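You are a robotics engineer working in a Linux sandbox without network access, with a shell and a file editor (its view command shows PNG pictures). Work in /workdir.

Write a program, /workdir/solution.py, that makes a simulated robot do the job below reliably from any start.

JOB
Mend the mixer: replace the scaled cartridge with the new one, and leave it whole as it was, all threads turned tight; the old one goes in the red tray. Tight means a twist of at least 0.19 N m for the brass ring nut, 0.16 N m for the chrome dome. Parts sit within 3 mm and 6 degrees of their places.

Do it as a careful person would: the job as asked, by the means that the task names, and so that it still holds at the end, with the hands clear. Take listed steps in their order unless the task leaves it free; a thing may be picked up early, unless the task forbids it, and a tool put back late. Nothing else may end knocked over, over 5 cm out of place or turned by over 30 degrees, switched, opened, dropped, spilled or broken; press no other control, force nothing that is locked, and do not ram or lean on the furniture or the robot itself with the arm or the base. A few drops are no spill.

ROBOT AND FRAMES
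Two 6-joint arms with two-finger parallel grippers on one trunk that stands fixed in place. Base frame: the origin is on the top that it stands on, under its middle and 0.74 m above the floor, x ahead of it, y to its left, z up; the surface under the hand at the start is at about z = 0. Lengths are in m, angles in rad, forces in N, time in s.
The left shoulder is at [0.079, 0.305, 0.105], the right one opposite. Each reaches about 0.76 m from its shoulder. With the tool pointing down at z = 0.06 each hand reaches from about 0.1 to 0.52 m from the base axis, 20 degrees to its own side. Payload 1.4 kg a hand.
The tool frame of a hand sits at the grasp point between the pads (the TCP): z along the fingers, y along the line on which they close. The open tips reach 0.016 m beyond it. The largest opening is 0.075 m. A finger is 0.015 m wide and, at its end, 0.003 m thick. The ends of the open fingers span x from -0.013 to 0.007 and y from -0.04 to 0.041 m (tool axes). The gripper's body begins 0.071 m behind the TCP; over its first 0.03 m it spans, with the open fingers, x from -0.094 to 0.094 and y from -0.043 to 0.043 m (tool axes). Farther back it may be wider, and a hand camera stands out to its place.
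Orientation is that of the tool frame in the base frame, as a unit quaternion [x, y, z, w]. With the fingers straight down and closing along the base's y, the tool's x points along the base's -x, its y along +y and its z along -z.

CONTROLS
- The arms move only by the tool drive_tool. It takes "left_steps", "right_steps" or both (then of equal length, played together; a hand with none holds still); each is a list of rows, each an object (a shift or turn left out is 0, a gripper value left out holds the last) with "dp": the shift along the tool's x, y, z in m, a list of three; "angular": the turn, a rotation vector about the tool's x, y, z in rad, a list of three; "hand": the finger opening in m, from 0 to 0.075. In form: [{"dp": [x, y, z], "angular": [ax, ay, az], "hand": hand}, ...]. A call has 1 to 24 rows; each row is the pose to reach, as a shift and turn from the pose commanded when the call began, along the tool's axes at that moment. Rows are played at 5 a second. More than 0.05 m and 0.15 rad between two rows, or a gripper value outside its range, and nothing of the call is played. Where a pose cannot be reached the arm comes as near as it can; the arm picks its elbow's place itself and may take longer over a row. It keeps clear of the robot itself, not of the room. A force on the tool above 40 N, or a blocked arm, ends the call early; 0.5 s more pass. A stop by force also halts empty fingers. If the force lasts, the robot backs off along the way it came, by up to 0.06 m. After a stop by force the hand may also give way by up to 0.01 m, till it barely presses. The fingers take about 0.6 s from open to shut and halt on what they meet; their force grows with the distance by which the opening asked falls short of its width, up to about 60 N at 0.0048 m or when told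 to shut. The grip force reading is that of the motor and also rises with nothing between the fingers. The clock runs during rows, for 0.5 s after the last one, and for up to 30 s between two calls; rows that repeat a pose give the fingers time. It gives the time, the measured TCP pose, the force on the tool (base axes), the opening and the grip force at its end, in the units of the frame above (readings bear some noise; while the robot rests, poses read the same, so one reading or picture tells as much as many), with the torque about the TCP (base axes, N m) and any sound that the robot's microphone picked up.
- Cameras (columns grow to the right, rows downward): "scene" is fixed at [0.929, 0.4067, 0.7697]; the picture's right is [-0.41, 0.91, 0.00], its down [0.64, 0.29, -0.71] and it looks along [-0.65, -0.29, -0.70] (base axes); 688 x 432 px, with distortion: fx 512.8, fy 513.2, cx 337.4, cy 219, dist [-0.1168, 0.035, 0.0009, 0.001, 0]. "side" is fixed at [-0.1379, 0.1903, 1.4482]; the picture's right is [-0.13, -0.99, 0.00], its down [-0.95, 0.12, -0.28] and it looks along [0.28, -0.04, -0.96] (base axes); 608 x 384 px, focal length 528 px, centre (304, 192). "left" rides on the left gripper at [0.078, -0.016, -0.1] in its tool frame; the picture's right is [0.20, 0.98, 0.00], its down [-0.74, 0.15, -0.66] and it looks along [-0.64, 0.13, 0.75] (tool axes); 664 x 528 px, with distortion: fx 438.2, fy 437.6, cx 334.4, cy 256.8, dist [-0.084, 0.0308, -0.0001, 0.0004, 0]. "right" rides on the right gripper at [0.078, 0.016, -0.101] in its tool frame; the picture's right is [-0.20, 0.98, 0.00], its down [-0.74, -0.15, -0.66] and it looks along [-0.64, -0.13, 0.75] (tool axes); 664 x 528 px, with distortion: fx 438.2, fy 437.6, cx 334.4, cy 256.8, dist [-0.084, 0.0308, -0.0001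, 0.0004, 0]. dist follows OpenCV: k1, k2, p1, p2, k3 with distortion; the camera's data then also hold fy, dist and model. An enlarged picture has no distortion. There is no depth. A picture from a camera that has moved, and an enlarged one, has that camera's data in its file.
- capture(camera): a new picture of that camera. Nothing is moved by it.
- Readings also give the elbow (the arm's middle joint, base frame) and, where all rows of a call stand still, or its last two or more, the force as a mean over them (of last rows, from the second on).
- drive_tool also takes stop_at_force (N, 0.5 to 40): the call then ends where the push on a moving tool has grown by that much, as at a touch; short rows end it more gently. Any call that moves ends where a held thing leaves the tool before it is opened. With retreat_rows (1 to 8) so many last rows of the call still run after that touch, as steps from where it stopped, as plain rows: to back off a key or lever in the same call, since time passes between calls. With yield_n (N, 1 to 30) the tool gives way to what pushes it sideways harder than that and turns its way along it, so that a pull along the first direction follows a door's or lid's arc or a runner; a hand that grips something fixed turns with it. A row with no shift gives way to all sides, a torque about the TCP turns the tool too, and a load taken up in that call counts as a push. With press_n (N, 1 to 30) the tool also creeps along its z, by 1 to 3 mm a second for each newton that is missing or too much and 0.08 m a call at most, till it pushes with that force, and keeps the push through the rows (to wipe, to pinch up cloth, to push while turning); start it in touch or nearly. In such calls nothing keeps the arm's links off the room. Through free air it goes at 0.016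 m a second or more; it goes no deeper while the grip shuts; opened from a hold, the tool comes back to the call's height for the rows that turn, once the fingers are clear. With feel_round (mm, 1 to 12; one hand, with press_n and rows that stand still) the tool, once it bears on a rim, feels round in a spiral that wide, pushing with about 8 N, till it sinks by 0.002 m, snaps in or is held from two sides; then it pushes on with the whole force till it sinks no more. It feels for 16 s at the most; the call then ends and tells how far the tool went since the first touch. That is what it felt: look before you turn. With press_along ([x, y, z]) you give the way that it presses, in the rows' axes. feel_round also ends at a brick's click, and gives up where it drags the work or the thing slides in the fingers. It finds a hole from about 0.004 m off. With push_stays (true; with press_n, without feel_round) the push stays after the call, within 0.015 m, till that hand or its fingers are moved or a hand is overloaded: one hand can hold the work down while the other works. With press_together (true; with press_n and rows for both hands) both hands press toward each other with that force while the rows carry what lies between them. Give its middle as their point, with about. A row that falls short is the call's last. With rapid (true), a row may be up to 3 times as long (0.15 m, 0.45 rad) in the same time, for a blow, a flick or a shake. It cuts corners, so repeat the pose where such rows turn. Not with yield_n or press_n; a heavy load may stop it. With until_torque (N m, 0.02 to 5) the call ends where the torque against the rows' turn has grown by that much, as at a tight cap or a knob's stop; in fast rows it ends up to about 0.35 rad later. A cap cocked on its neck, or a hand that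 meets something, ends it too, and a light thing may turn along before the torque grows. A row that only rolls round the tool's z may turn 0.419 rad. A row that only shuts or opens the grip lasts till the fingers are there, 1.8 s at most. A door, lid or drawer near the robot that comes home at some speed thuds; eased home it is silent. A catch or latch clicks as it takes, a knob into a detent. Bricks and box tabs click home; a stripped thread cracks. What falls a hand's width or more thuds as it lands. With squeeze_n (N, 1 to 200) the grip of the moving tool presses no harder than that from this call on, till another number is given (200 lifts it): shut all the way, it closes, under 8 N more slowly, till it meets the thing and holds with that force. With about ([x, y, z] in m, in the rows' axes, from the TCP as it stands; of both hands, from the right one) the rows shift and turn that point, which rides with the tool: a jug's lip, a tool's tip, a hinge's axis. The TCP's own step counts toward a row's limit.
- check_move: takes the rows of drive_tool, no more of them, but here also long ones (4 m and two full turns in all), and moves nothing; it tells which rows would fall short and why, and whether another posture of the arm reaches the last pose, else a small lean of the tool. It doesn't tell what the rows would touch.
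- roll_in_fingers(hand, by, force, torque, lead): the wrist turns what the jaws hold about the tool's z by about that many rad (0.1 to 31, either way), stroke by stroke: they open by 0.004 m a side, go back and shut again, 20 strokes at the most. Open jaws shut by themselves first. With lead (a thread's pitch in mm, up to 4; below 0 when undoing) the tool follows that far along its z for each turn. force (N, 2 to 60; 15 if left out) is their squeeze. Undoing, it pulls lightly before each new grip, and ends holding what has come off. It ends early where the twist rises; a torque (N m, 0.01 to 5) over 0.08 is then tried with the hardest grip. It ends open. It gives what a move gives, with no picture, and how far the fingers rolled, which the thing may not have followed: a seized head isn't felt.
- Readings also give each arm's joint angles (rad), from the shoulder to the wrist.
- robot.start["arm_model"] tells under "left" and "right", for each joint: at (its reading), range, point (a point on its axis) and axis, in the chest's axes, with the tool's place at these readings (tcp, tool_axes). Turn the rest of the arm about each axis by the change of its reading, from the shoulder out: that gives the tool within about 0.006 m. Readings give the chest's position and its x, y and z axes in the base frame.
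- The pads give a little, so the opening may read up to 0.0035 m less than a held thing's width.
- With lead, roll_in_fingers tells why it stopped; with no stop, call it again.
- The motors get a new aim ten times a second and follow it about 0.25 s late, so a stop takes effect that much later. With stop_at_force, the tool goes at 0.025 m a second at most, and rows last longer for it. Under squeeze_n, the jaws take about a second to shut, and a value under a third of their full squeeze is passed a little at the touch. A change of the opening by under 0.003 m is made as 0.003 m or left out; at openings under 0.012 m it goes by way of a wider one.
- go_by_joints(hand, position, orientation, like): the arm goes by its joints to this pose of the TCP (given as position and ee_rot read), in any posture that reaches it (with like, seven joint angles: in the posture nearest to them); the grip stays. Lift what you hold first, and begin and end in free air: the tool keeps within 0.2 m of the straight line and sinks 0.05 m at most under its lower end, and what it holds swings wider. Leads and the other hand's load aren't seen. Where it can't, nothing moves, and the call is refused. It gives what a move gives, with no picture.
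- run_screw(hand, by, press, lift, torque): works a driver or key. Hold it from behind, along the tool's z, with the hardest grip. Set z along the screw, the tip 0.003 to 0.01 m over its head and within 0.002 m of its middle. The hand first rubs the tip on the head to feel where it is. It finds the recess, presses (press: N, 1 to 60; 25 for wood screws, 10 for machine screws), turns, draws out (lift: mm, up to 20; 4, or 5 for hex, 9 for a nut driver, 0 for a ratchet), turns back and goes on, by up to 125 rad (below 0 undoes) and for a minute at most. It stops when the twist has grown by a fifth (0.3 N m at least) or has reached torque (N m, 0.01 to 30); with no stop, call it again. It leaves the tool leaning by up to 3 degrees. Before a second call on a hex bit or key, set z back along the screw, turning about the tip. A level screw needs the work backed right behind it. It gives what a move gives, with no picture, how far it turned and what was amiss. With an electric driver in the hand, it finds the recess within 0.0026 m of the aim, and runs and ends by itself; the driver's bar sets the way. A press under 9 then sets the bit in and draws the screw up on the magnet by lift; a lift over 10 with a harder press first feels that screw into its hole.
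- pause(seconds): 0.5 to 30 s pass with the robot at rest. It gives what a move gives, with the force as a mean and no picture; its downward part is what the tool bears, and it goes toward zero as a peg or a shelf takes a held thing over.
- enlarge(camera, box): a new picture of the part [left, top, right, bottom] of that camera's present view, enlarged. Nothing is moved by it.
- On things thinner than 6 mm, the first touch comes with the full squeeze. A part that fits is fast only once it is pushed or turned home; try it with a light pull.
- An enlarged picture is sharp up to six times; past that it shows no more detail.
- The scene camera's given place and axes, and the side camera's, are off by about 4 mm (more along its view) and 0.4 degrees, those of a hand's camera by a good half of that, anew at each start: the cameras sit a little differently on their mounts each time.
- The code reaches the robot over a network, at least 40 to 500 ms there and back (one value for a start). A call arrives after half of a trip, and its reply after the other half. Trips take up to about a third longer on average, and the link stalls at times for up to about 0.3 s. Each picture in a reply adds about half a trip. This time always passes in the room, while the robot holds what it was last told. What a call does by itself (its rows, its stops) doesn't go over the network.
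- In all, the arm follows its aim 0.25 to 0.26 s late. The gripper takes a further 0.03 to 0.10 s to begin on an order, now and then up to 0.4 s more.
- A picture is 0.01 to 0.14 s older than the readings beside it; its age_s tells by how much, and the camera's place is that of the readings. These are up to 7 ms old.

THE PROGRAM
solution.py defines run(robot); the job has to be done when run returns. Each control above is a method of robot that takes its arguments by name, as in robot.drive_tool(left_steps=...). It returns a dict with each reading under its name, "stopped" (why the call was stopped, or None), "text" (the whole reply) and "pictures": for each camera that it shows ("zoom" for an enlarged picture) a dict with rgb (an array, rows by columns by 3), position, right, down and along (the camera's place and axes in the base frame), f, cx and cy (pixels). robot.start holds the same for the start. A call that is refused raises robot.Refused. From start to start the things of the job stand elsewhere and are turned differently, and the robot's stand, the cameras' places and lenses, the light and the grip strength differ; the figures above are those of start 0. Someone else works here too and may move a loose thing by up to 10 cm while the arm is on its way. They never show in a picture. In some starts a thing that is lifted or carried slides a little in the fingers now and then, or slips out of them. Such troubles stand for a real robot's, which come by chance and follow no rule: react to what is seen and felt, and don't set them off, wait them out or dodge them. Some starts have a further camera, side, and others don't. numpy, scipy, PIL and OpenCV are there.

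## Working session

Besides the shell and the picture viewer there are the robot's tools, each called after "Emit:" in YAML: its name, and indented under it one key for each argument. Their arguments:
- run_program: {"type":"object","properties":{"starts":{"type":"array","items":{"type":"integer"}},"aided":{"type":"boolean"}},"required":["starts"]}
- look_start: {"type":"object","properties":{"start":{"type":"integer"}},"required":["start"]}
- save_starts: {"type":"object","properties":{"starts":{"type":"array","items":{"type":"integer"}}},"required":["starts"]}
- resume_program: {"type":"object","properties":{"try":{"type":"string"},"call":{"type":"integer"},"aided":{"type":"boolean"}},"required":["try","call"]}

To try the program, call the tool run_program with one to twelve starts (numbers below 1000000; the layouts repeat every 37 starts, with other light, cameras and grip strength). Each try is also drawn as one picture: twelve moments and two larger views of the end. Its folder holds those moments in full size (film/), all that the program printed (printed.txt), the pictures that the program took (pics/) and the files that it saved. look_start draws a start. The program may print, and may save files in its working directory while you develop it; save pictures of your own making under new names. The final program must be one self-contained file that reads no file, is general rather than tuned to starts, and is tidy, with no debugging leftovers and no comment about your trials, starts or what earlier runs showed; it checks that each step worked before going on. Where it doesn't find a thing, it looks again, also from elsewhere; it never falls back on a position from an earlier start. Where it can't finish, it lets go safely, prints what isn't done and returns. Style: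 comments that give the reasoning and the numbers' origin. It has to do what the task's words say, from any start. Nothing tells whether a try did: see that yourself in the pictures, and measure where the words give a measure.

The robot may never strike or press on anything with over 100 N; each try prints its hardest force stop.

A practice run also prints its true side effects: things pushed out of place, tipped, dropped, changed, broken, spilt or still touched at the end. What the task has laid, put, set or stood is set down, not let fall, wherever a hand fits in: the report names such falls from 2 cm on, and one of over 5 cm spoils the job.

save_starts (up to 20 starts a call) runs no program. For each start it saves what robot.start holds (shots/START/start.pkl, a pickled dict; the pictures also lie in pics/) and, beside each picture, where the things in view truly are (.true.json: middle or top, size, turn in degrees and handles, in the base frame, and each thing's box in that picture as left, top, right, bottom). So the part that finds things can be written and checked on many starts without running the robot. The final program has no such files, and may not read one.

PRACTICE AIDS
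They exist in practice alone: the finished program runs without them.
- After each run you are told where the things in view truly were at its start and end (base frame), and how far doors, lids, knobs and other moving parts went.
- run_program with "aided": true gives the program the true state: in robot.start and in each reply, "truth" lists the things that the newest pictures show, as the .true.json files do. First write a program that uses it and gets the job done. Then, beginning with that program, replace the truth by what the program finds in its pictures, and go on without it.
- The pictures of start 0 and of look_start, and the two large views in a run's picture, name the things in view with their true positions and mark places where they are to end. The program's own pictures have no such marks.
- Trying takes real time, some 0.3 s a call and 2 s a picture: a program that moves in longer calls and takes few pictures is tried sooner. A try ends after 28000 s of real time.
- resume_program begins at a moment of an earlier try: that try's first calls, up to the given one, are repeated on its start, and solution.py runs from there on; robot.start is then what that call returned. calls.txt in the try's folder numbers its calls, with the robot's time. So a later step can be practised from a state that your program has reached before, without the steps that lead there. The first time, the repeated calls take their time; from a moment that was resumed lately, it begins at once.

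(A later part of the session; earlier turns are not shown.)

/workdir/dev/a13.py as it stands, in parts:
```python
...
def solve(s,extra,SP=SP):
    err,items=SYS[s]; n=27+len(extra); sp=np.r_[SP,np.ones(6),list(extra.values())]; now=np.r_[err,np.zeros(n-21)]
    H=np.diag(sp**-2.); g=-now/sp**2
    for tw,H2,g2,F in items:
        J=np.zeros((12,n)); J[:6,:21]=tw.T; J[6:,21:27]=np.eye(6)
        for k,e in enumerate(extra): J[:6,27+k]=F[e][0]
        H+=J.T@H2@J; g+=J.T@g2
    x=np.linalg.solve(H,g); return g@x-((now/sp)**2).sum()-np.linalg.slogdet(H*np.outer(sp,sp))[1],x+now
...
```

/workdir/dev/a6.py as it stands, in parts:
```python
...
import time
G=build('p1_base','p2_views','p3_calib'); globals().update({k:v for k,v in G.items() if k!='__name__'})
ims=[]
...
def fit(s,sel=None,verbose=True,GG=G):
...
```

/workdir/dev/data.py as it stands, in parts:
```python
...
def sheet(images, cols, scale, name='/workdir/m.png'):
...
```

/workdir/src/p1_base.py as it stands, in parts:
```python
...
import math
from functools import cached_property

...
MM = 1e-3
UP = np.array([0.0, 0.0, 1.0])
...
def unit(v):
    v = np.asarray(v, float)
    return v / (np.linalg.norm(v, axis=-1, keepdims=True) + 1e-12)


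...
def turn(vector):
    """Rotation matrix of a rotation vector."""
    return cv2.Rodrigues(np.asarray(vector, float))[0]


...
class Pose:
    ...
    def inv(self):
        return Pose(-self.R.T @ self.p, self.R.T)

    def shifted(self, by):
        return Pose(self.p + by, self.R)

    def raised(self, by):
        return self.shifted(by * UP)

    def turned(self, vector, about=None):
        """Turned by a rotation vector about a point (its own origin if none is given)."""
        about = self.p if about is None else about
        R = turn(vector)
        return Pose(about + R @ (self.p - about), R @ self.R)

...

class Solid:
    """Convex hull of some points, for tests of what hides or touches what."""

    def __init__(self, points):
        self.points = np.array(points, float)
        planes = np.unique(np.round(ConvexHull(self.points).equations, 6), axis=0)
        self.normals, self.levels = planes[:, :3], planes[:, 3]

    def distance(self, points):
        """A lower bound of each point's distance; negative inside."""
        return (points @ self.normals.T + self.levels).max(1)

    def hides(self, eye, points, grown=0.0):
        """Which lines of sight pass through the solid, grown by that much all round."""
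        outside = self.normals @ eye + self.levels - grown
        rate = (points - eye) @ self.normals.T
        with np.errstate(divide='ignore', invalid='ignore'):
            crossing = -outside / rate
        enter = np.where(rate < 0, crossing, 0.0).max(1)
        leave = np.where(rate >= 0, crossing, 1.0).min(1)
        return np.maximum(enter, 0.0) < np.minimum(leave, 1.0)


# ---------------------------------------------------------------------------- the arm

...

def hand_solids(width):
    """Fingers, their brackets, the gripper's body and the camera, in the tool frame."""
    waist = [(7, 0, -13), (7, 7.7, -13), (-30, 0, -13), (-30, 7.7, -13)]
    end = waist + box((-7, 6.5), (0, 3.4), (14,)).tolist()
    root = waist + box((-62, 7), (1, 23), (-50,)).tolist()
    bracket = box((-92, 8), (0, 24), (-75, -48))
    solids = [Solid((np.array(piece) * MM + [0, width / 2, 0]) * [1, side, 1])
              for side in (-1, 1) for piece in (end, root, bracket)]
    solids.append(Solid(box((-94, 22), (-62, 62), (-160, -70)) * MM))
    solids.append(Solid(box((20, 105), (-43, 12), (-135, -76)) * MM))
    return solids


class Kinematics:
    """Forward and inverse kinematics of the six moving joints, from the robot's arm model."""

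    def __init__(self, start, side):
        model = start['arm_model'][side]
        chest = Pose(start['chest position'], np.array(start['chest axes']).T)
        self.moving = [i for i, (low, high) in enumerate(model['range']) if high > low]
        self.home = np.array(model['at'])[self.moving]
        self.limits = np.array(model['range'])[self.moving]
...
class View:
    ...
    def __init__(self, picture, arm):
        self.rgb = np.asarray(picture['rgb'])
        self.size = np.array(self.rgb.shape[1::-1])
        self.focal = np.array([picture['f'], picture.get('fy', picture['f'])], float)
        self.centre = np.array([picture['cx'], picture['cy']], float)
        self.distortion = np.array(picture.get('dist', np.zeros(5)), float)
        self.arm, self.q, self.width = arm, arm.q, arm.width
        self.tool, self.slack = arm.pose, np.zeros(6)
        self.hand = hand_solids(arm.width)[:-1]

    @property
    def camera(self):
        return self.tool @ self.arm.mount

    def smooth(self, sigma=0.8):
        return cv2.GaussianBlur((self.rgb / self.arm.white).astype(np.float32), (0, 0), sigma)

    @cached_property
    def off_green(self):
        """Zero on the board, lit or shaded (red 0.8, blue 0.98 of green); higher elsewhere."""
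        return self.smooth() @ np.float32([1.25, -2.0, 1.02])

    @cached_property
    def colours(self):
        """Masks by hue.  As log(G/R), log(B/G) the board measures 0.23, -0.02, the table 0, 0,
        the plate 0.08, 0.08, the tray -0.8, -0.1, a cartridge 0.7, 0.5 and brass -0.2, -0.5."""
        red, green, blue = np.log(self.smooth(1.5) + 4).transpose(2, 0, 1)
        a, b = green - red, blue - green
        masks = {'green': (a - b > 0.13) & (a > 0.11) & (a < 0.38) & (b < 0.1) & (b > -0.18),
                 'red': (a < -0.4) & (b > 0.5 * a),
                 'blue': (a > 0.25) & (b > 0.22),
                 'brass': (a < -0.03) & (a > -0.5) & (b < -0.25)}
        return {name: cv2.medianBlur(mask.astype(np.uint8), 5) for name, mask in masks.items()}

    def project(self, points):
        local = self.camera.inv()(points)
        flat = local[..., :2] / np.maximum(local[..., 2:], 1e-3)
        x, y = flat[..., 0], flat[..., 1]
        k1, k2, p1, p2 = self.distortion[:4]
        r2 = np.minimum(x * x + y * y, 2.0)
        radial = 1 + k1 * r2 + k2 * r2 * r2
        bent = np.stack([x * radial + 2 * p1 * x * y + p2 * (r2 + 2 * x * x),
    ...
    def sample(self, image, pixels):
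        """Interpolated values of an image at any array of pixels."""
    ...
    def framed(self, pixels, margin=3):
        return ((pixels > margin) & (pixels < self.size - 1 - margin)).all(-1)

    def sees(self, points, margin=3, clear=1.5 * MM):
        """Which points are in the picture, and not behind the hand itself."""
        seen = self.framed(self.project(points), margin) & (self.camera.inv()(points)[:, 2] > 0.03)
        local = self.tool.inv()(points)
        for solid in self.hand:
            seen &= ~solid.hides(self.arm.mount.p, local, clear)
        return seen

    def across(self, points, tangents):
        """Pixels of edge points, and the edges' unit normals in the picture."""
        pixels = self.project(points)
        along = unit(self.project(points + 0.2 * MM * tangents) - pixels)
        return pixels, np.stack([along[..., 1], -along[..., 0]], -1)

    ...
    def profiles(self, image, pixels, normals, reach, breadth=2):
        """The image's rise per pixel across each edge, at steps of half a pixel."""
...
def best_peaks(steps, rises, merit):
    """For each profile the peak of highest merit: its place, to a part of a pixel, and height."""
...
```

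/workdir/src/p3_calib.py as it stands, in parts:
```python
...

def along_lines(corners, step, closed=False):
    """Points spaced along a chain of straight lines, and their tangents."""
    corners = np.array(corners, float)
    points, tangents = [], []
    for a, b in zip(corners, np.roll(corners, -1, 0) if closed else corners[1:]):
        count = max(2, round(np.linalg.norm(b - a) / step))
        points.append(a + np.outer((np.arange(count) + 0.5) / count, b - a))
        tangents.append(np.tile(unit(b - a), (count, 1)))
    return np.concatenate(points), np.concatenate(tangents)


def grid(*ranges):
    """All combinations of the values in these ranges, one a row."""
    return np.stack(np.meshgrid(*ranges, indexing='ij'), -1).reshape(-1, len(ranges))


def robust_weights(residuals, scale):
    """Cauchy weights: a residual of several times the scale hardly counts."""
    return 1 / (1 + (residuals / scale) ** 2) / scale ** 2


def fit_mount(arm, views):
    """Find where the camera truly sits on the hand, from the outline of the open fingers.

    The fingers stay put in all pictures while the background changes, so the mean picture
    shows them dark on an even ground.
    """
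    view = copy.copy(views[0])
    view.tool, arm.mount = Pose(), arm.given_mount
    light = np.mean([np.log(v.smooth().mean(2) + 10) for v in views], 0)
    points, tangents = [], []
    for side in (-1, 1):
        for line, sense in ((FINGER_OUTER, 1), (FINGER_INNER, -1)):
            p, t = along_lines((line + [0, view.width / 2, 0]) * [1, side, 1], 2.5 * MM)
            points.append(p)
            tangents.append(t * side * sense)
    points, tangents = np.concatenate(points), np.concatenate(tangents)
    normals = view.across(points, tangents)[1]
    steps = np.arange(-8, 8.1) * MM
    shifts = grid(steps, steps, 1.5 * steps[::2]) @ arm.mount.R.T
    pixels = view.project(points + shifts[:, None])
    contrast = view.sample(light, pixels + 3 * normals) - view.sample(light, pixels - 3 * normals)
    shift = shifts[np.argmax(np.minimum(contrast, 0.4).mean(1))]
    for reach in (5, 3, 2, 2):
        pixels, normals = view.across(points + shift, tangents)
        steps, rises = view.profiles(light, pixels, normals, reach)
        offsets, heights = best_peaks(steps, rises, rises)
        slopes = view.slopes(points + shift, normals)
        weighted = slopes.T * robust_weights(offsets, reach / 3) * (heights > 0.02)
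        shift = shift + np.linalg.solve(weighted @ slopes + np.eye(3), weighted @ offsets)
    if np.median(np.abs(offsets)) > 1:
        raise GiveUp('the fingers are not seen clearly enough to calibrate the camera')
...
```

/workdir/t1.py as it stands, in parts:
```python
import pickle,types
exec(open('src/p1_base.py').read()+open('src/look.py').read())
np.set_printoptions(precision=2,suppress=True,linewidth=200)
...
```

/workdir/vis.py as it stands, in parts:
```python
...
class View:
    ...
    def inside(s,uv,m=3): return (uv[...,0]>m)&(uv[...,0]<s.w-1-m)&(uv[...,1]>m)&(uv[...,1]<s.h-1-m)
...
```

View /workdir/m.png

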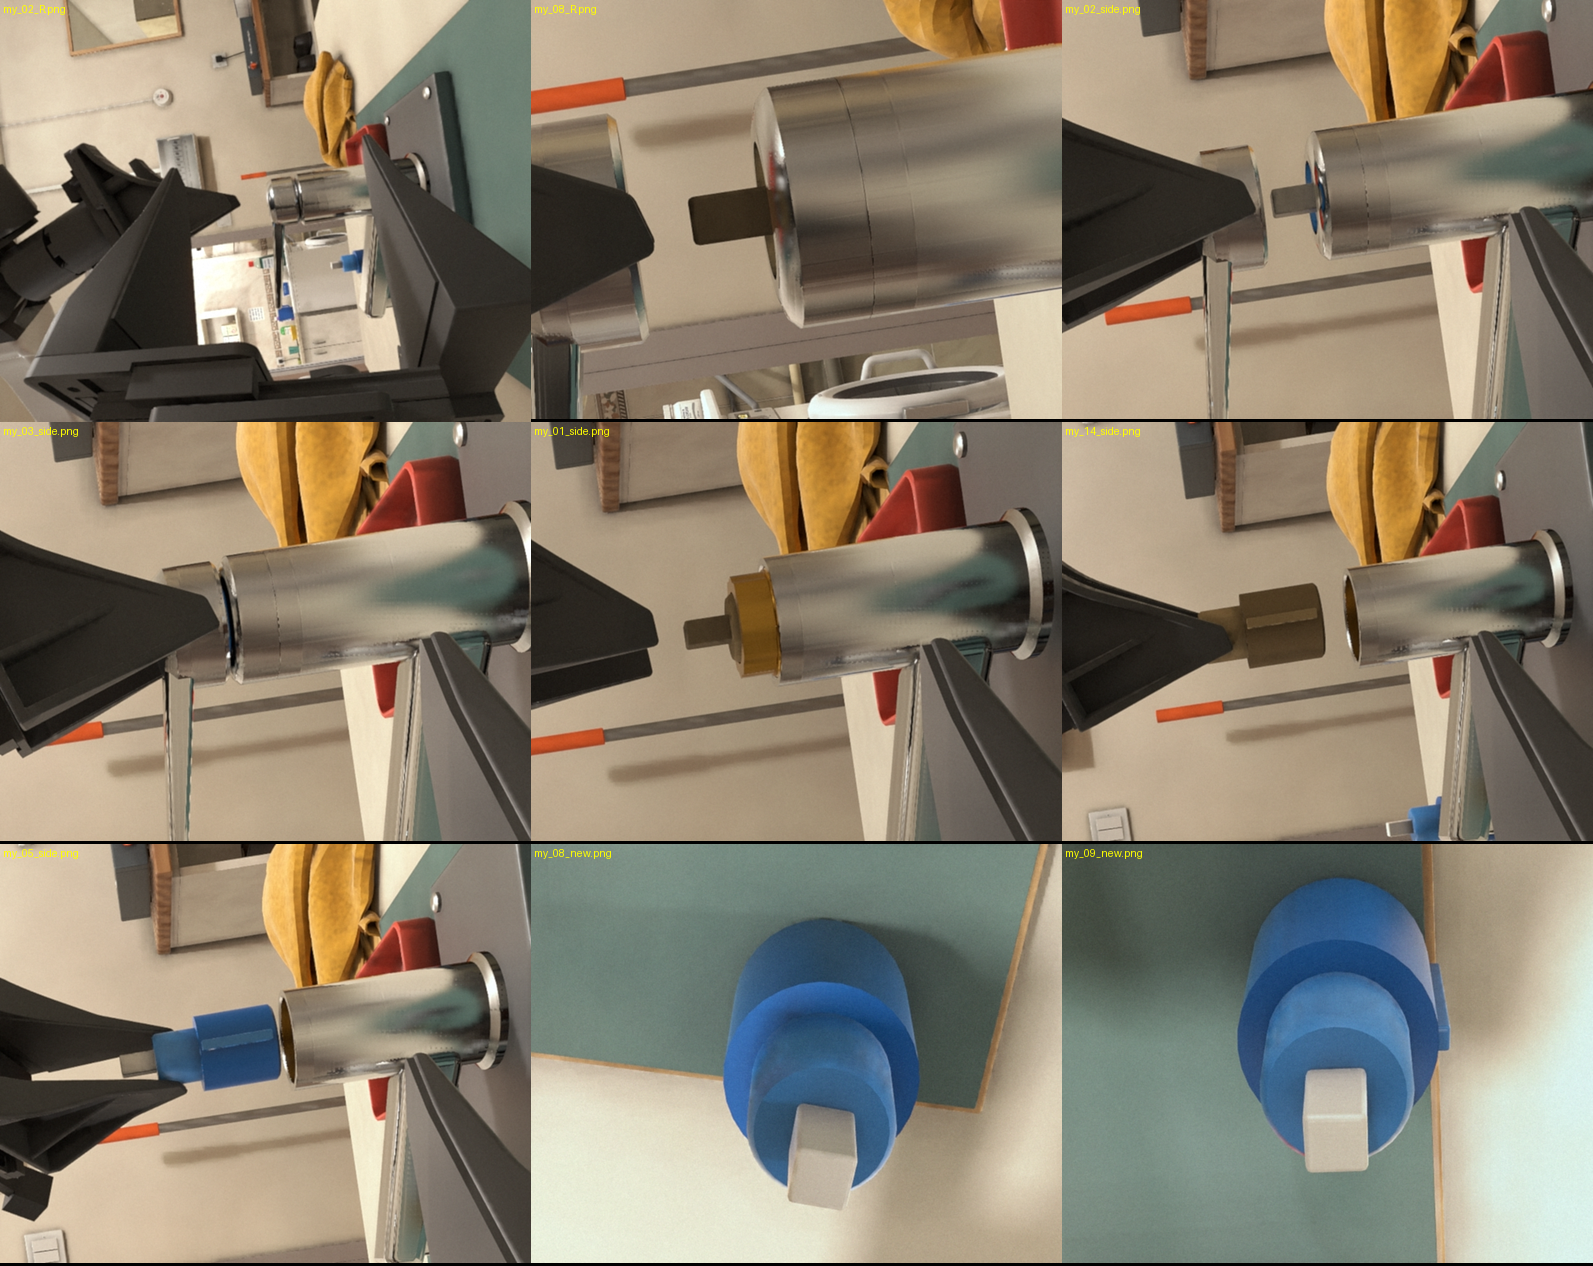

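```bash
cd /workdir && python3 - <<'EOF'
p='src/p1_base.py'; s=open(p).read()
a=s.index("class Solid:"); b=s.index("# ---------------------------------------------------------------------------- the arm")
s=s[:a]+'''def grid(*ranges):
    """All combinations of the values in these ranges, one a row."""
    return np.stack(np.meshgrid(*ranges, indexing='ij'), -1).reshape(-1, len(ranges))


def lathe(*profile, sides=48):
    """Points of a body of revolution, from (radius, height) pairs."""
    angles = np.arange(sides) * 2 * math.pi / sides
    return np.array([(r * math.cos(a), r * math.sin(a), z) for r, z in profile for a in angles])


def along_lines(corners, step, closed=False):
    """Points spaced along a chain of straight lines, and their tangents."""
    corners = np.array(corners, float)
    points, tangents = [], []
    for a, b in zip(corners, np.roll(corners, -1, 0) if closed else corners[1:]):
        count = math.ceil(np.linalg.norm(b - a) / step)
        points.append(a + np.outer((np.arange(count) + 0.5) / count, b - a))
        tangents.append(np.tile((b - a) / count, (count, 1)))
    return np.concatenate(points), np.concatenate(tangents)


class Solid:
    """Convex hull of some points, for tests of what hides or touches what."""

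    def __init__(self, points):
        self.hull = ConvexHull(points)
        planes = np.unique(np.round(self.hull.equations, 5), axis=0)
        self.normals, self.levels = planes[:, :3], planes[:, 3]

    def edges(self):
        """Each edge's two ends, and the normals of the two faces that meet in it."""
        hull = self.hull
        for face, neighbours in enumerate(hull.neighbors):
            for k, other in enumerate(neighbours):
                normals = hull.equations[[face, other], :3]
                if other > face and normals[0] @ normals[1] < 0.9999:
                    yield hull.points[np.delete(hull.simplices[face], k)], normals

    def distance(self, points):
        """A lower bound of each point's distance; negative inside."""
        return (points @ self.normals.T + self.levels).max(1)

    def hides(self, eye, points, grown=0.0):
        """Which lines of sight pass through the solid, grown by that much all round."""
        outside = self.normals @ eye + self.levels - grown
        rate = (points - eye) @ self.normals.T
        with np.errstate(divide='ignore', invalid='ignore'):
            crossing = -outside / rate
        enter = np.where(rate < 0, crossing, 0.0).max(1)
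        leave = np.where(rate >= 0, crossing, 1.0).min(1)
        return np.maximum(enter, 0.0) < np.minimum(leave, 1.0)


class Shape:
    """A rigid thing made of convex solids, with level rings marked on it.  Given in mm."""

    def __init__(self, *solids, rings=()):
        self.solids = [Solid(np.array(points) * MM) for points in solids]
        self.rings = [np.array(ring) * MM for ring in rings]
        self.corners = np.concatenate([s.hull.points[s.hull.vertices] for s in self.solids])

    @cached_property
    def edges(self):
        """Short pieces of all edges: middle, vector, and the normals to both sides."""
        lines = [(*along_lines(ends, 1.5 * MM), normals)
                 for solid in self.solids for ends, normals in solid.edges()]
        lines += [(*along_lines(ring, 1.5 * MM, True), np.array([UP, UP])) for ring in self.rings]
        return (np.concatenate([points for points, _, _ in lines]),
                np.concatenate([vectors for _, vectors, _ in lines]),
                np.concatenate([np.tile(normals, (len(points), 1, 1)) for points, _, normals in lines]))

    @cached_property
    def probes(self):
        """Points some 6 mm apart along the edges, for tests of clearance."""
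        points = np.r_[self.corners, self.edges[0]]
        return points[np.unique(np.round(points / (6 * MM)), axis=0, return_index=True)[1]]

    def hides(self, eye, points, grown=0.0):
        return np.any([solid.hides(eye, points, grown) for solid in self.solids], 0)

    def distance(self, points):
        return min(solid.distance(points).min() for solid in self.solids)

    def outline(self, eye):
        """The pieces that show as edges from there: silhouettes, sharp creases and rings."""
        points, vectors, normals = self.edges
        facing = np.einsum('nik,nk->ni', normals, eye - points) > 0
        bend = (normals[:, 0] * normals[:, 1]).sum(1)
        shown = (facing[:, 0] != facing[:, 1]) | (facing[:, 0] & ((bend < 0.8) | (bend == 1)))
        shown[shown] = ~self.hides(eye, points[shown], -0.15 * MM)
        return points[shown], vectors[shown]


'''+s[b:]
a=s.index("def hand_solids"); b=s.index("class Kinematics")
s=s[:a]+'''@lru_cache(maxsize=None)
def hand_shape(opening_mm, with_camera=False):
    """Fingers, their brackets, the gripper's body and the camera, in the tool frame."""
    waist = [(7, 0, -13), (7, 7.7, -13), (-30, 0, -13), (-30, 7.7, -13)]
    end = waist + box((-7, 6.5), (0, 3.4), (14,)).tolist()
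    root = waist + box((-62, 7), (1, 23), (-50,)).tolist()
    bracket = box((-92, 8), (0, 24), (-75, -48))
    solids = [(np.array(piece) + [0, opening_mm / 2, 0]) * [1, side, 1]
              for side in (-1, 1) for piece in (end, root, bracket)]
    solids.append(box((-94, 22), (-62, 62), (-160, -70)))
    if with_camera:
        solids.append(box((20, 105), (-43, 12), (-135, -76)))
    return Shape(*solids)


'''+s[b:]
s=s.replace("self.hand = hand_solids(arm.width)[:-1]","self.hand = hand_shape(round(arm.width / MM))")
s=s.replace("""        local = self.tool.inv()(points)
        for solid in self.hand:
            seen &= ~solid.hides(self.arm.mount.p, local, clear)
        return seen
""","""        return seen & ~self.hand.hides(self.arm.mount.p, self.tool.inv()(points), clear)
""")
s=s.replace("import cached_property","import cached_property, lru_cache")
s=s.replace("0.2 * MM * tangents","0.2 * MM * unit(tangents)")
s=s.replace('''    @cached_property
    def colours(self):''','''    @cached_property
    def tones(self):
        """The picture on a scale on which shaded edges count nearly as much as lit ones."""
        return np.log(self.smooth() + 25)

    @cached_property
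    def grain(self):
        """At each pixel the edge's direction, as cosine and sine of twice its angle.

        The length is near 1 on any clear edge, so strong edges don't outvote faint ones.
        """
        gx, gy = (cv2.Sobel(self.tones, -1, dx, 1 - dx, scale=1 / 8) for dx in (1, 0))
        xx, yy, xy = (gx * gx).sum(2), (gy * gy).sum(2), (gx * gy).sum(2)
        return np.dstack([xx - yy, 2 * xy]) / (xx + yy + np.float32(0.04 ** 2))[..., None]

    @cached_property
    def colours(self):''')
open(p,'w').write(s)
p='src/p3_calib.py'; s=open(p).read()
a=s.index("def along_lines"); b=s.index("def robust_weights")
s=s[:a]+s[b:]
open(p,'w').write(s)
EOF
cat > src/p4_parts.py <<'EOF'


# ---------------------------------------------------------------------------- measuring parts

class Thing:
    """A shape at a place."""

    def __init__(self, name, shape, pose=None):
        self.name, self.shape, self.pose = name, shape, pose

    def hides(self, eye, points, grown=0.0):
        local = self.pose.inv()
        return self.shape.hides(local(eye), local(points), grown)


def expected_edges(view, shape, pose, others, spacing):
    """Points about `spacing` pixels apart on the edges that the shape would show there."""
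    eye = view.camera.p
    points, vectors = shape.outline(pose.inv()(eye))
    points, vectors = pose(points), vectors @ pose.R.T
    lengths = np.linalg.norm(view.project(points + vectors / 2) - view.project(points - vectors / 2), axis=1)
    reached = np.cumsum(lengths * view.framed(view.project(points)))
    marks = np.arange(spacing / 2, reached[-1], spacing)
    piece = np.searchsorted(reached, marks)
    vectors = vectors[piece]
    points = points[piece] + vectors * (0.5 - (reached[piece] - marks) / lengths[piece])[:, None]
    shown = view.sees(points, 5, 0.5 * MM)
    for other in others:
        shown &= ~other.hides(eye, points, -0.3 * MM)
    return points[shown], vectors[shown]


def agreement(view, field, points, tangents, shifts):
    """For each shift of the points: how many lie on edges that run their way (less those across)."""
    normals = view.across(points, tangents)[1]
    way = np.c_[normals[:, 0] ** 2 - normals[:, 1] ** 2, 2 * normals[:, 0] * normals[:, 1]]
    pixels = view.project(points + shifts[:, None])
    return ((view.sample(field, pixels) * way).sum(2) * view.framed(pixels)).sum(1)


def scan(views, shape, poses, shifts, step, others=()):
    """Try every pose with every shift; for each pose its score and best shift, best first."""
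    scores, counts = np.zeros((len(poses), len(shifts))), np.zeros(len(poses))
    for view in views:
        per_m = view.focal[0] / np.linalg.norm(poses[0].p - view.camera.p)
        field = cv2.GaussianBlur(view.grain, (0, 0), max(0.4 * step * per_m, 0.5))
        for i, pose in enumerate(poses):
            points, tangents = expected_edges(view, shape, pose, others, 3 * MM * per_m)
            scores[i] += agreement(view, field, points, tangents, shifts)
            counts[i] += len(points)
    scores /= counts[:, None] + 10
    return sorted(((row.max(), pose.shifted(shifts[row.argmax()])) for row, pose in zip(scores, poses)),
                  key=lambda entry: -entry[0])


def refine(views, shape, pose, spread, others=(), reaches=(2.5 * MM, 1.5 * MM, 0.8 * MM, 0.8 * MM)):
    """Pull a pose onto the nearest edges in the pictures (Gauss-Newton, robustly weighted).

    `spread` says how far it may go, as standard deviations of its shift and turn.  Returns
    the pose, and the share of its edges that the pictures bear out.
    """
    moved = np.zeros(6)
    for reach in reaches:
        rows, misses, scales, tried = [], [], [], 0
        for view in views:
            per_m = view.focal[0] / np.linalg.norm(pose.p - view.camera.p)
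            points, tangents = expected_edges(view, shape, pose, others, max(3, 0.8 * MM * per_m))
            pixels, normals = view.across(points, tangents)
            span = max(2, round(reach * per_m))
            steps, rises = view.profiles(view.tones, pixels, normals, span)
            rises = np.linalg.norm(rises, axis=2)
            offsets, heights = best_peaks(steps, rises, np.sqrt(rises) * np.exp(-(steps / span) ** 2))
            found = heights > 0.025
            slopes = view.slopes(points, normals)
            rows.append(np.c_[slopes, np.cross(points - pose.p, slopes)][found])
            misses.append(offsets[found])
            scales.append(np.full(found.sum(), max(0.6, span / 5)))
            tried += len(points)
        rows, misses, scales = map(np.concatenate, (rows, misses, scales))
        step = np.zeros(6)
        for widen in (3, 2, 1, 1):
            weighted = rows.T * robust_weights(misses - rows @ step, widen * scales) / 4
            step = np.linalg.solve(weighted @ rows + np.diag(spread ** -2), weighted @ misses - moved / spread ** 2)
        pose, moved = pose.turned(step[3:]).shifted(step[:3]), moved + step
    return pose, np.sum(np.abs(misses - rows @ step) < 1.5 * scales) / (tried + 20)
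EOF
cat > dev/shapes.py <<'EOF'
import numpy as np
def make(G):
    Shape,lathe,box=G['Shape'],G['lathe'],G['box']
    def cartridge(rb=17.5,c0=1.2,zs=35.5,rn=12,zn=54.5,rt=10.8,zt=57,h=4.4,ze=73,kw=2,kr=19.5,k0=4,k1=35):
        return Shape(lathe((rb-c0,0),(rb,c0),(rb,zs)),lathe((rn,zs),(rn,zn),(rt,zt)),box((-h,h),(-h,h),(zt,ze)),box((-kw,kw),(16.5,kr),(k0,k1)))
    def lever(r0=20.5,z0=2,r1=21.5,z1=24,r2=22.5,z3=26,r3=12,z4=27,wa=11,wb=12.5,ta=26,tb=32,ba=17,bb=27,L=95,dy=3.2,dx=-1,dr=2,zd=27.2):
        return Shape(lathe((r0,0),(r1,z0),(r2,z1),(r3,z3),(3,z4)),np.r_[box((15,),(-wa,wa),(ba,ta)),box((L,),(-wb,wb),(bb,tb))],rings=[lathe((dr,zd),sides=16)+[dx,s*dy,0] for s in (-1,1)])
    def dome(r=23,z1=12,r2=19,z2=15,rh=14,z3=16.5):
        return Shape(lathe((r,0),(r,z1),(r2,z2),(rh,z3)),rings=[lathe((rh,z3))])
    def nut(rf=19.5,zf=6,r=17.9,z=18,rh=12.5):
        return Shape(lathe((rf,0),(rf,zf)),lathe((r,zf),(r,z)),rings=[lathe((rh,z))])
    def mixer(r=23,z=118,ri=20,sw=16,sl=116,sa0=48,sa1=70,sb0=72,sb1=85,rf=27,zf=27):
        return Shape(lathe((r,zf),(r,z)),lathe((rf,22.7),(rf,zf)),np.r_[box((15,),(-sw,sw),(sa0,sa1)),box((sl,),(-sw,sw),(sb0,sb1))],box((-80,80),(-60,60),(10,22.7)),rings=[lathe((ri,z))])
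    return dict(cartridge=cartridge,lever=lever,dome=dome,nut=nut,mixer=mixer)
def overlay(G,v,items,zoom=None,size=400):
    import cv2
    P=[v.project(G['expected_edges'](v,sh,pose,oth,2.5)[0]) for sh,pose,oth in items]
    allp=np.concatenate(P)
    if len(allp)<5: return np.zeros((size,size,3),np.uint8)
    lo,hi=allp.min(0),allp.max(0); c=(lo+hi)/2; k=size/((hi-lo).max()*1.15+10)
    M=np.array([[k,0,size/2-k*c[0]],[0,k,size/2-k*c[1]]])
    im=cv2.warpAffine(np.clip((v.rgb/v.arm.white/255)**0.8*255,0,255).astype(np.uint8),M,(size,size),flags=cv2.INTER_CUBIC)
    for p in P:
        for u in p[::1 if k>2 else 2]@M[:,:2].T+M[:,2]: cv2.circle(im,(int(u[0]*16),int(u[1]*16)),12,(255,0,255),-1,cv2.LINE_AA,4)
    return im
EOF
cd dev && sed -i "s/build('p1_base','p2_views','p3_calib')/build('p1_base','p2_views','p3_calib','p4_parts')/" a6.py && cat > b1.py <<'EOF'
import a6,shapes
from a6 import *
SH=shapes.make(G); ims=[]
arm,V,board,plate,hidden=fit(27,sel=range(32))
lev=Thing('l',SH['lever'](),plate.pose.raised(0.136)); mix=Thing('m',SH['mixer'](),plate.pose); dome=Thing('d',SH['dome'](),plate.pose.raised(0.118))
for v in [V[i] for i in (2,5,8,10,12,14,16,18,20,23,24,26)]:
    ims.append(shapes.overlay(G,v,[(lev.shape,lev.pose,[]),(mix.shape,mix.pose,[lev,dome])],size=420))
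sheet(ims,4,1)
EOF
python3 b1.py
```

```text
27 [0.629 0.882 0.858 0.806 0.968] board [-0.513  0.856 -0.463] plate0 [3.155 0.918 1.082] plate [ 0.396  0.803 -0.396] 3.6
    off [-0.     0.421 -0.88  -0.585  1.814  1.164] sag [0.    0.032 0.159 0.214 0.494 0.003] hand [-0.824  0.465  1.414] [-0.197  0.04  -0.02 ] foot 1.1 [-0.161 -1.034] slack [0.051 0.026 0.023 0.03  0.038 0.032]
```

View /workdir/m.png

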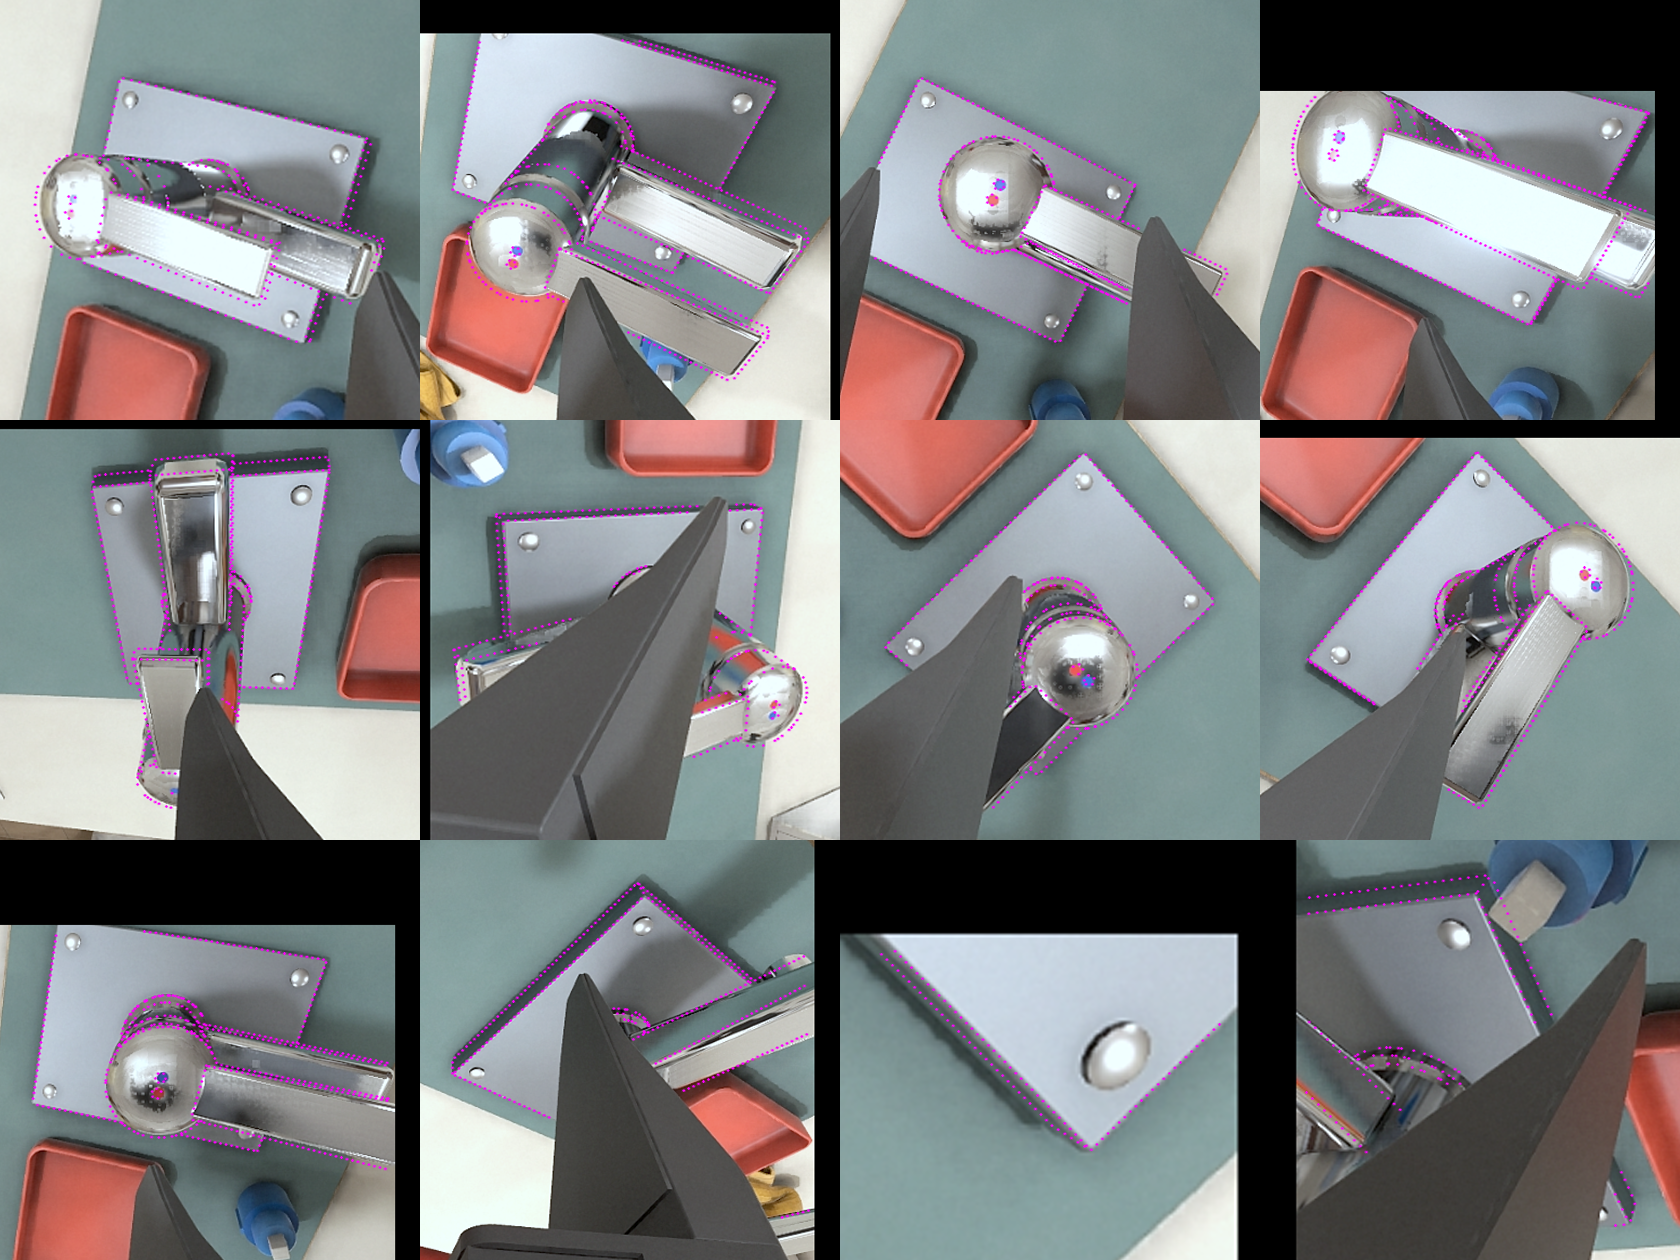

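```bash
cd /workdir/dev && cat > dims.py <<'EOF'
import os; os.environ['OMP_NUM_THREADS']='1'; os.environ['OPENBLAS_NUM_THREADS']='1'
import inspect, numpy as np, cv2
cv2.setNumThreads(1)
def field(v):
    if not hasattr(v,'_J'):
        t=np.log(v.smooth(0.6)+25); gx,gy=(cv2.Sobel(t,-1,dx,1-dx,scale=1/8) for dx in (1,0))
        v._J=np.dstack([(gx*gx).sum(2),(gx*gy).sum(2),(gy*gy).sum(2)])
        for k in ('off_green','colours'): v.__dict__.pop(k,None)
    return v._J
def strength(G,shape,cases):
    tot=0;n=0
    for c in cases:
        for v in c['views']:
            P,T=G['expected_edges'](v,shape,c['pose'],c['others'],1.5)
            if len(P)==0: continue
            u,nn=v.across(P,T); J=v.sample(field(v),u)
            a=J[:,0]*nn[:,0]**2+2*J[:,1]*nn[:,0]*nn[:,1]+J[:,2]*nn[:,1]**2
            a=np.sqrt(np.maximum(a,0)); b=np.sqrt(np.maximum(J[:,0]+J[:,2]-a*a,0))
            tot+=(np.log1p(a/0.04)-0.5*np.log1p(b/0.04)).sum(); n+=len(P)
    return tot/n
def tune(G,fn,cases,free=None,start={},steps=(0.8,0.4,0.2),spread=None):
    par={k:p.default for k,p in inspect.signature(fn).parameters.items()}; par.update(start); free=free or list(par)
    for st in steps:
        for rnd in range(2):
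            sh=fn(**par)
            if spread is not None:
                for c in cases: c['pose'],c['q']=G['refine'](c['views'],sh,c['pose'],c.get('spread',spread),c['others'])
            best=strength(G,sh,cases)
            for k in free:
                for d in (st,-st):
                    moved=False
                    for _ in range(6):
                        s=strength(G,fn(**{**par,k:par[k]+d}),cases)
                        if s<=best+1e-4: break
                        best=s; par[k]=round(par[k]+d,2); moved=True
                    if moved: break
        print(st,round(best,3),','.join(f'{k}={v:g}' for k,v in par.items()),flush=True)
    return par
EOF
cat > b2.py <<'EOF'
import dims,a6,shapes
from a6 import *
SH=shapes.make(G); cl=[];cm=[]
for s in (27,33,7):
    arm,V,board,plate,hidden=fit(s,sel=range(32),verbose=False)
    lev=Thing('l',SH['lever'](),plate.pose.raised(0.136)); mix=Thing('m',SH['mixer'](),plate.pose); dome=Thing('d',SH['dome'](),plate.pose.raised(0.118))
    cl.append(dict(views=V[4:22:2]+V[28:],pose=lev.pose,others=[])); cm.append(dict(views=V[4:28:2],pose=plate.pose,others=[lev,dome]))
if sys.argv[1]=='l':
    par=dims.tune(G,SH['lever'],cl,spread=np.array([1e-3,1e-3,1e-5,1e-4,1e-4,0.01]),free='r1 z1 r2 z3 wa wb ta tb ba bb L dy dx dr zd r0 z0'.split())
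    for c in cl: print(c['q'])
    ims=[shapes.overlay(G,v,[(SH['lever'](**par),cl[0]['pose'],[])],size=400) for v in cl[0]['views'][:12]]; sheet(ims,4,1)
else: dims.tune(G,SH['mixer'],cm,free='r sw sl sa0 sa1 sb0 sb1 rf zf'.split())
EOF
(python3 b2.py m > b2m.txt 2>&1 &) ; time python3 b2.py l; cat b2m.txt
```

```text
0.8 1.43 r0=19.7,z0=2,r1=22.3,z1=20.8,r2=22.5,z3=28.4,r3=12,z4=27,wa=9.4,wb=9.3,ta=25.2,tb=32.8,ba=19.4,bb=31,L=91.8,dy=3.2,dx=-0.2,dr=2,zd=26.4
0.4 1.469 r0=20.5,z0=2,r1=22.3,z1=20.8,r2=22.5,z3=28.4,r3=12,z4=27,wa=9.4,wb=9.3,ta=24.8,tb=33.2,ba=19.8,bb=30.2,L=92.2,dy=3.2,dx=-0.2,dr=2,zd=26.4
0.2 1.479 r0=20.5,z0=2,r1=22.3,z1=20.4,r2=22.7,z3=28.4,r3=12,z4=27,wa=9.4,wb=9.3,ta=24.6,tb=33.4,ba=20,bb=29.8,L=92.2,dy=3.2,dx=-0.2,dr=2,zd=26.4
0.6628197130380536
0.6653238301828324
0.538829969209716
0.8 1.547 r=22.2,z=118,ri=20,sw=14.4,sl=114.4,sa0=43.2,sa1=67.6,sb0=75.2,sb1=86.6,rf=27,zf=27
0.4 1.553 r=22.2,z=118,ri=20,sw=14.4,sl=114.4,sa0=42,sa1=67.6,sb0=75.2,sb1=86.6,rf=27.4,zf=27.8
real	0m34.552s
user	0m33.573s
sys	0m0.587s
```

View /workdir/m.png

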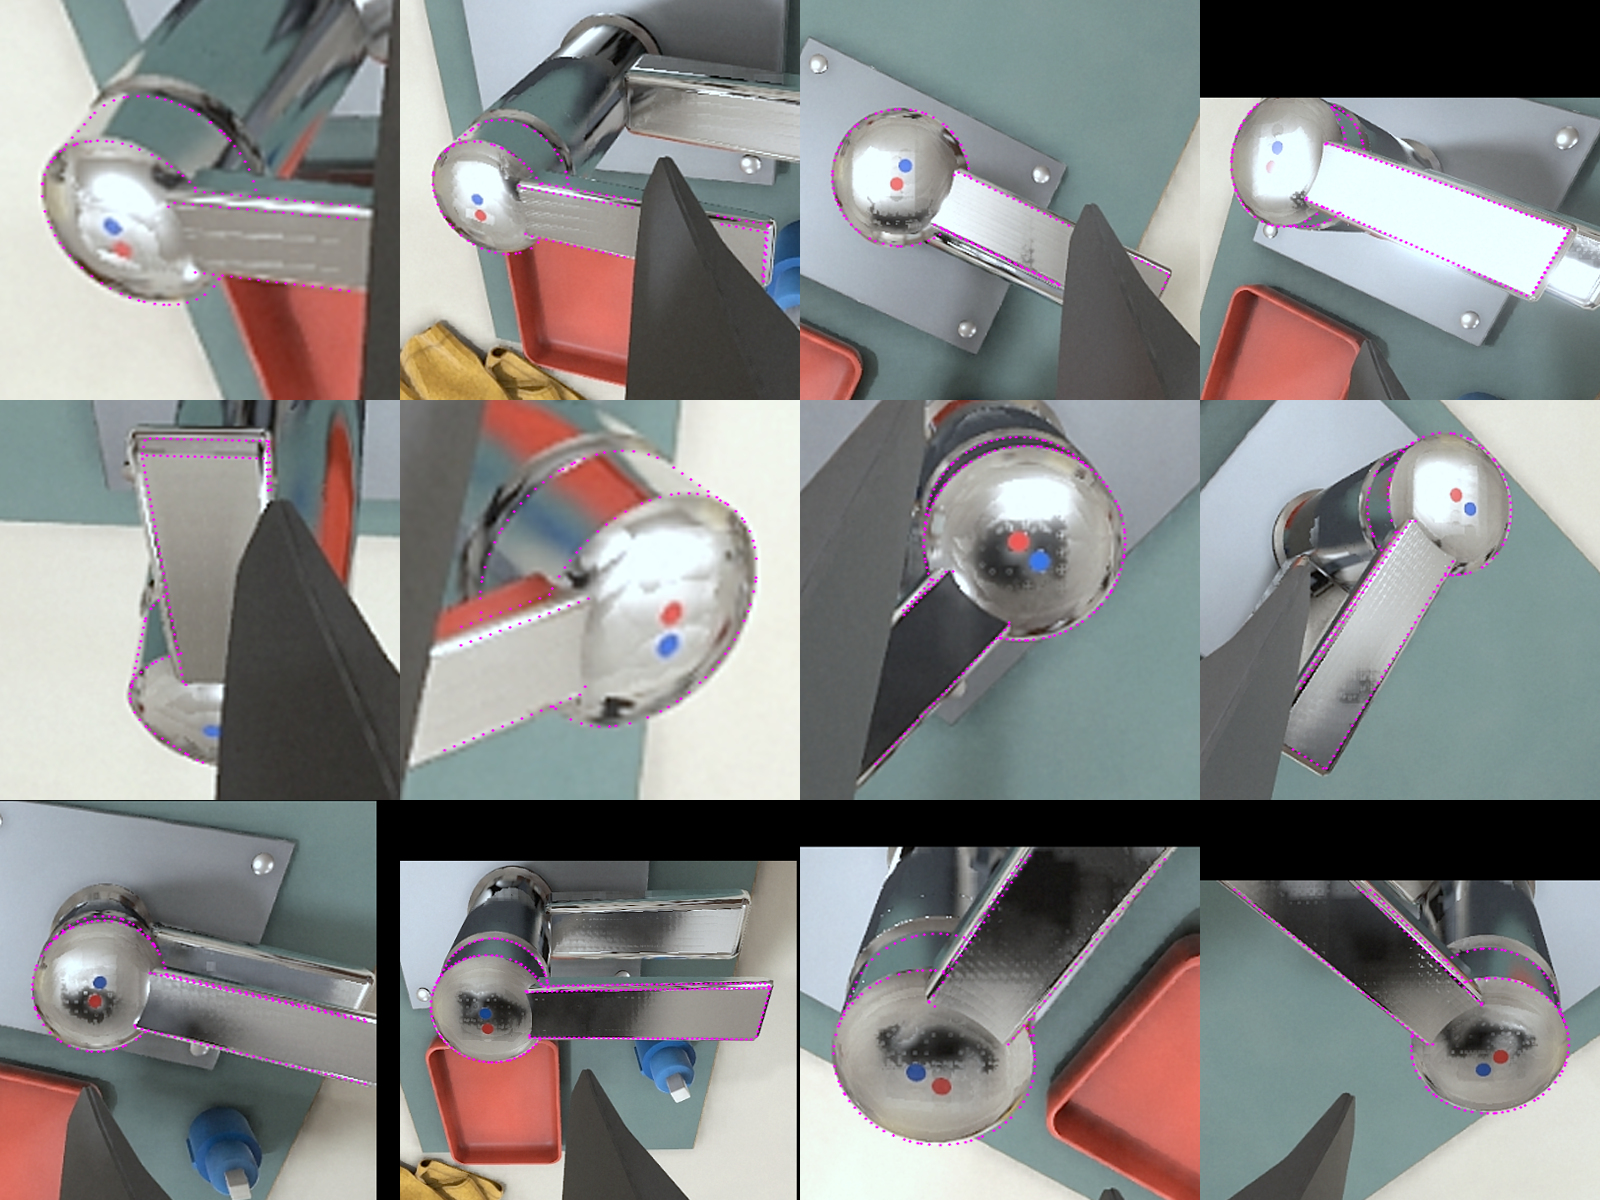

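```bash
cd /workdir/dev && cat > prof.py <<'EOF'
import numpy as np, cv2, dims
def evidence(G,cases,pts_of,us,vs,hide=None):
    """pts_of(u,v arrays, eye local)-> points (n,k,3), tangents (k,3) or (n,k,3), keep (k,)"""
    uv=G['grid'](us,vs); tot=np.zeros(len(uv)); cnt=np.zeros(len(uv))
    for c in cases:
        for v in c['views']:
            eye=c['pose'].inv()(v.camera.p)
            P,T=pts_of(uv[:,0]*1e-3,uv[:,1]*1e-3,eye); P=c['pose'](P); T=np.broadcast_to(T,P.shape)@c['pose'].R.T
            mid=P[len(P)//2+len(vs)//2]; ok=v.sees(mid,20,4e-3)
            for o in c['others']: ok&=~o.hides(v.camera.p,mid,-0.002)
            if not ok.any(): continue
            u,nn=v.across(P[:,ok],T[:,ok]); J=v.sample(dims.field(v),u)
            a=np.sqrt(np.maximum(J[...,0]*nn[...,0]**2+2*J[...,1]*nn[...,0]*nn[...,1]+J[...,2]*nn[...,1]**2,0)); b=np.sqrt(np.maximum(J[...,0]+J[...,2]-a*a,0))
            tot+=(np.log1p(a/0.04)-0.7*np.log1p(b/0.04)).sum(1); cnt+=ok.sum()
    return (tot/np.maximum(cnt,1)).reshape(len(us),len(vs))
def circle(lo,hi,n=14):
    def f(r,z,eye):
        a=np.arctan2(eye[1],eye[0])+np.r_[np.linspace(lo,hi,n),-np.linspace(lo,hi,n)]
        return np.stack([r[:,None]*np.cos(a),r[:,None]*np.sin(a),z[:,None]+0*a],-1),np.stack([-np.sin(a),np.cos(a),0*a],-1)
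    return f
def picture(E,us,vs,k=3,poly=None):
    im=cv2.applyColorMap(np.clip((E-E.min())/(E.max()-E.min())*255,0,255).astype(np.uint8).T[::-1].copy(),cv2.COLORMAP_INFERNO)[...,::-1]
    im=cv2.resize(im,None,fx=k,fy=k,interpolation=cv2.INTER_CUBIC); du=us[1]-us[0]; dv=vs[1]-vs[0]
    X=lambda u:int(((u-us[0])/du+0.5)*k); Y=lambda v:int(((vs[-1]-v)/dv+0.5)*k)
    for u in np.arange(np.ceil(us[0]/5)*5,us[-1],5): im[::3,X(u)]=(0,255,255); cv2.putText(im,f'{u:g}',(X(u)+2,im.shape[0]-4),0,0.4,(0,255,0))
    for v in np.arange(np.ceil(vs[0]/5)*5,vs[-1],5): im[Y(v),::3]=(0,255,255); cv2.putText(im,f'{v:g}',(2,Y(v)-2),0,0.4,(0,255,0))
    if poly is not None: cv2.polylines(im,[np.array([(X(a),Y(b)) for a,b in poly])],False,(0,255,0))
    return im
def peaks(E,us,vs,n=6):
    m=(E==cv2.dilate(E,np.ones((9,9)))); i,j=np.where(m); o=np.argsort(-E[i,j])[:n]
    return [(round(us[a],1),round(vs[b],1),round(E[a,b],2)) for a,b in zip(i[o],j[o])]
EOF
cat > b3.py <<'EOF'
import dims,a6,shapes,prof
from a6 import *
SH=shapes.make(G); cl=[]
for s in (27,33,7,32):
    arm,V,board,plate,hidden=fit(s,sel=range(32),verbose=False)
    cl.append(dict(views=V[4:22]+V[28:],pose=plate.pose,others=[]))
ims=[]
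us=np.arange(10,28,0.2); vs=np.arange(120,168,0.2)
for lo,hi in ((0.1,1.0),(1.2,1.9),(2.2,3.1)):
    E=prof.evidence(G,cl,prof.circle(lo,hi,6),us,vs); ims.append(prof.picture(E,us,vs)); print(prof.peaks(E,us,vs))
us=np.arange(-16,16,0.2); vs=np.arange(148,175,0.2)
def line(x0,x1,slope):
    def f(y,z,eye):
        x=np.linspace(x0,x1,8); return np.stack([x+0*y[:,None],y[:,None]+0*x,z[:,None]+slope*(x-x.mean())],-1),np.array([1,0,slope])
    return f
for x0,x1 in ((0.025,0.04),(0.07,0.085)):
    E=prof.evidence(G,cl,line(x0,x1,0.11),us,vs); ims.append(prof.picture(E,us,vs,2)); print(prof.peaks(E,us,vs))
sheet(ims,5,1)
EOF
time python3 b3.py
```

```text
[(np.float64(23.6), np.float64(132.2), np.float64(0.92)), (np.float64(22.4), np.float64(138.2), np.float64(0.89)), (np.float64(22.6), np.float64(156.2), np.float64(0.86)), (np.float64(21.2), np.float64(134.2), np.float64(0.81)), (np.float64(16.4), np.float64(159.4), np.float64(0.77)), (np.float64(10.0), np.float64(155.8), np.float64(0.51))]
[(np.float64(22.8), np.float64(156.0), np.float64(1.06)), (np.float64(24.0), np.float64(131.2), np.float64(0.75)), (np.float64(24.0), np.float64(120.0), np.float64(0.75)), (np.float64(24.2), np.float64(127.2), np.float64(0.72)), (np.float64(23.2), np.float64(141.0), np.float64(0.61)), (np.float64(16.8), np.float64(160.4), np.float64(0.49))]
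[(np.float64(21.2), np.float64(158.2), np.float64(1.4)), (np.float64(10.6), np.float64(162.4), np.float64(0.65)), (np.float64(16.0), np.float64(152.6), np.float64(0.49)), (np.float64(17.6), np.float64(151.0), np.float64(0.49)), (np.float64(18.4), np.float64(147.2), np.float64(0.47)), (np.float64(13.0), np.float64(149.4), np.float64(0.43))]
[(np.float64(-9.4), np.float64(162.4), np.float64(1.71)), (np.float64(10.8), np.float64(160.8), np.float64(1.58)), (np.float64(9.6), np.float64(162.6), np.float64(1.46)), (np.float64(-11.2), np.float64(155.2), np.float64(0.98)), (np.float64(10.4), np.float64(153.2), np.float64(0.97)), (np.float64(-8.4), np.float64(151.6), np.float64(0.69))]
[(np.float64(10.8), np.float64(166.6), np.float64(1.48)), (np.float64(-9.8), np.float64(167.8), np.float64(1.44)), (np.float64(11.2), np.float64(162.2), np.float64(1.02)), (np.float64(9.6), np.float64(159.6), np.float64(0.86)), (np.float64(4.6), np.float64(155.0), np.float64(0.72)), (np.float64(9.8), np.float64(149.2), np.float64(0.68))]
real	0m34.519s
user	0m33.449s
sys	0m1.036s
```

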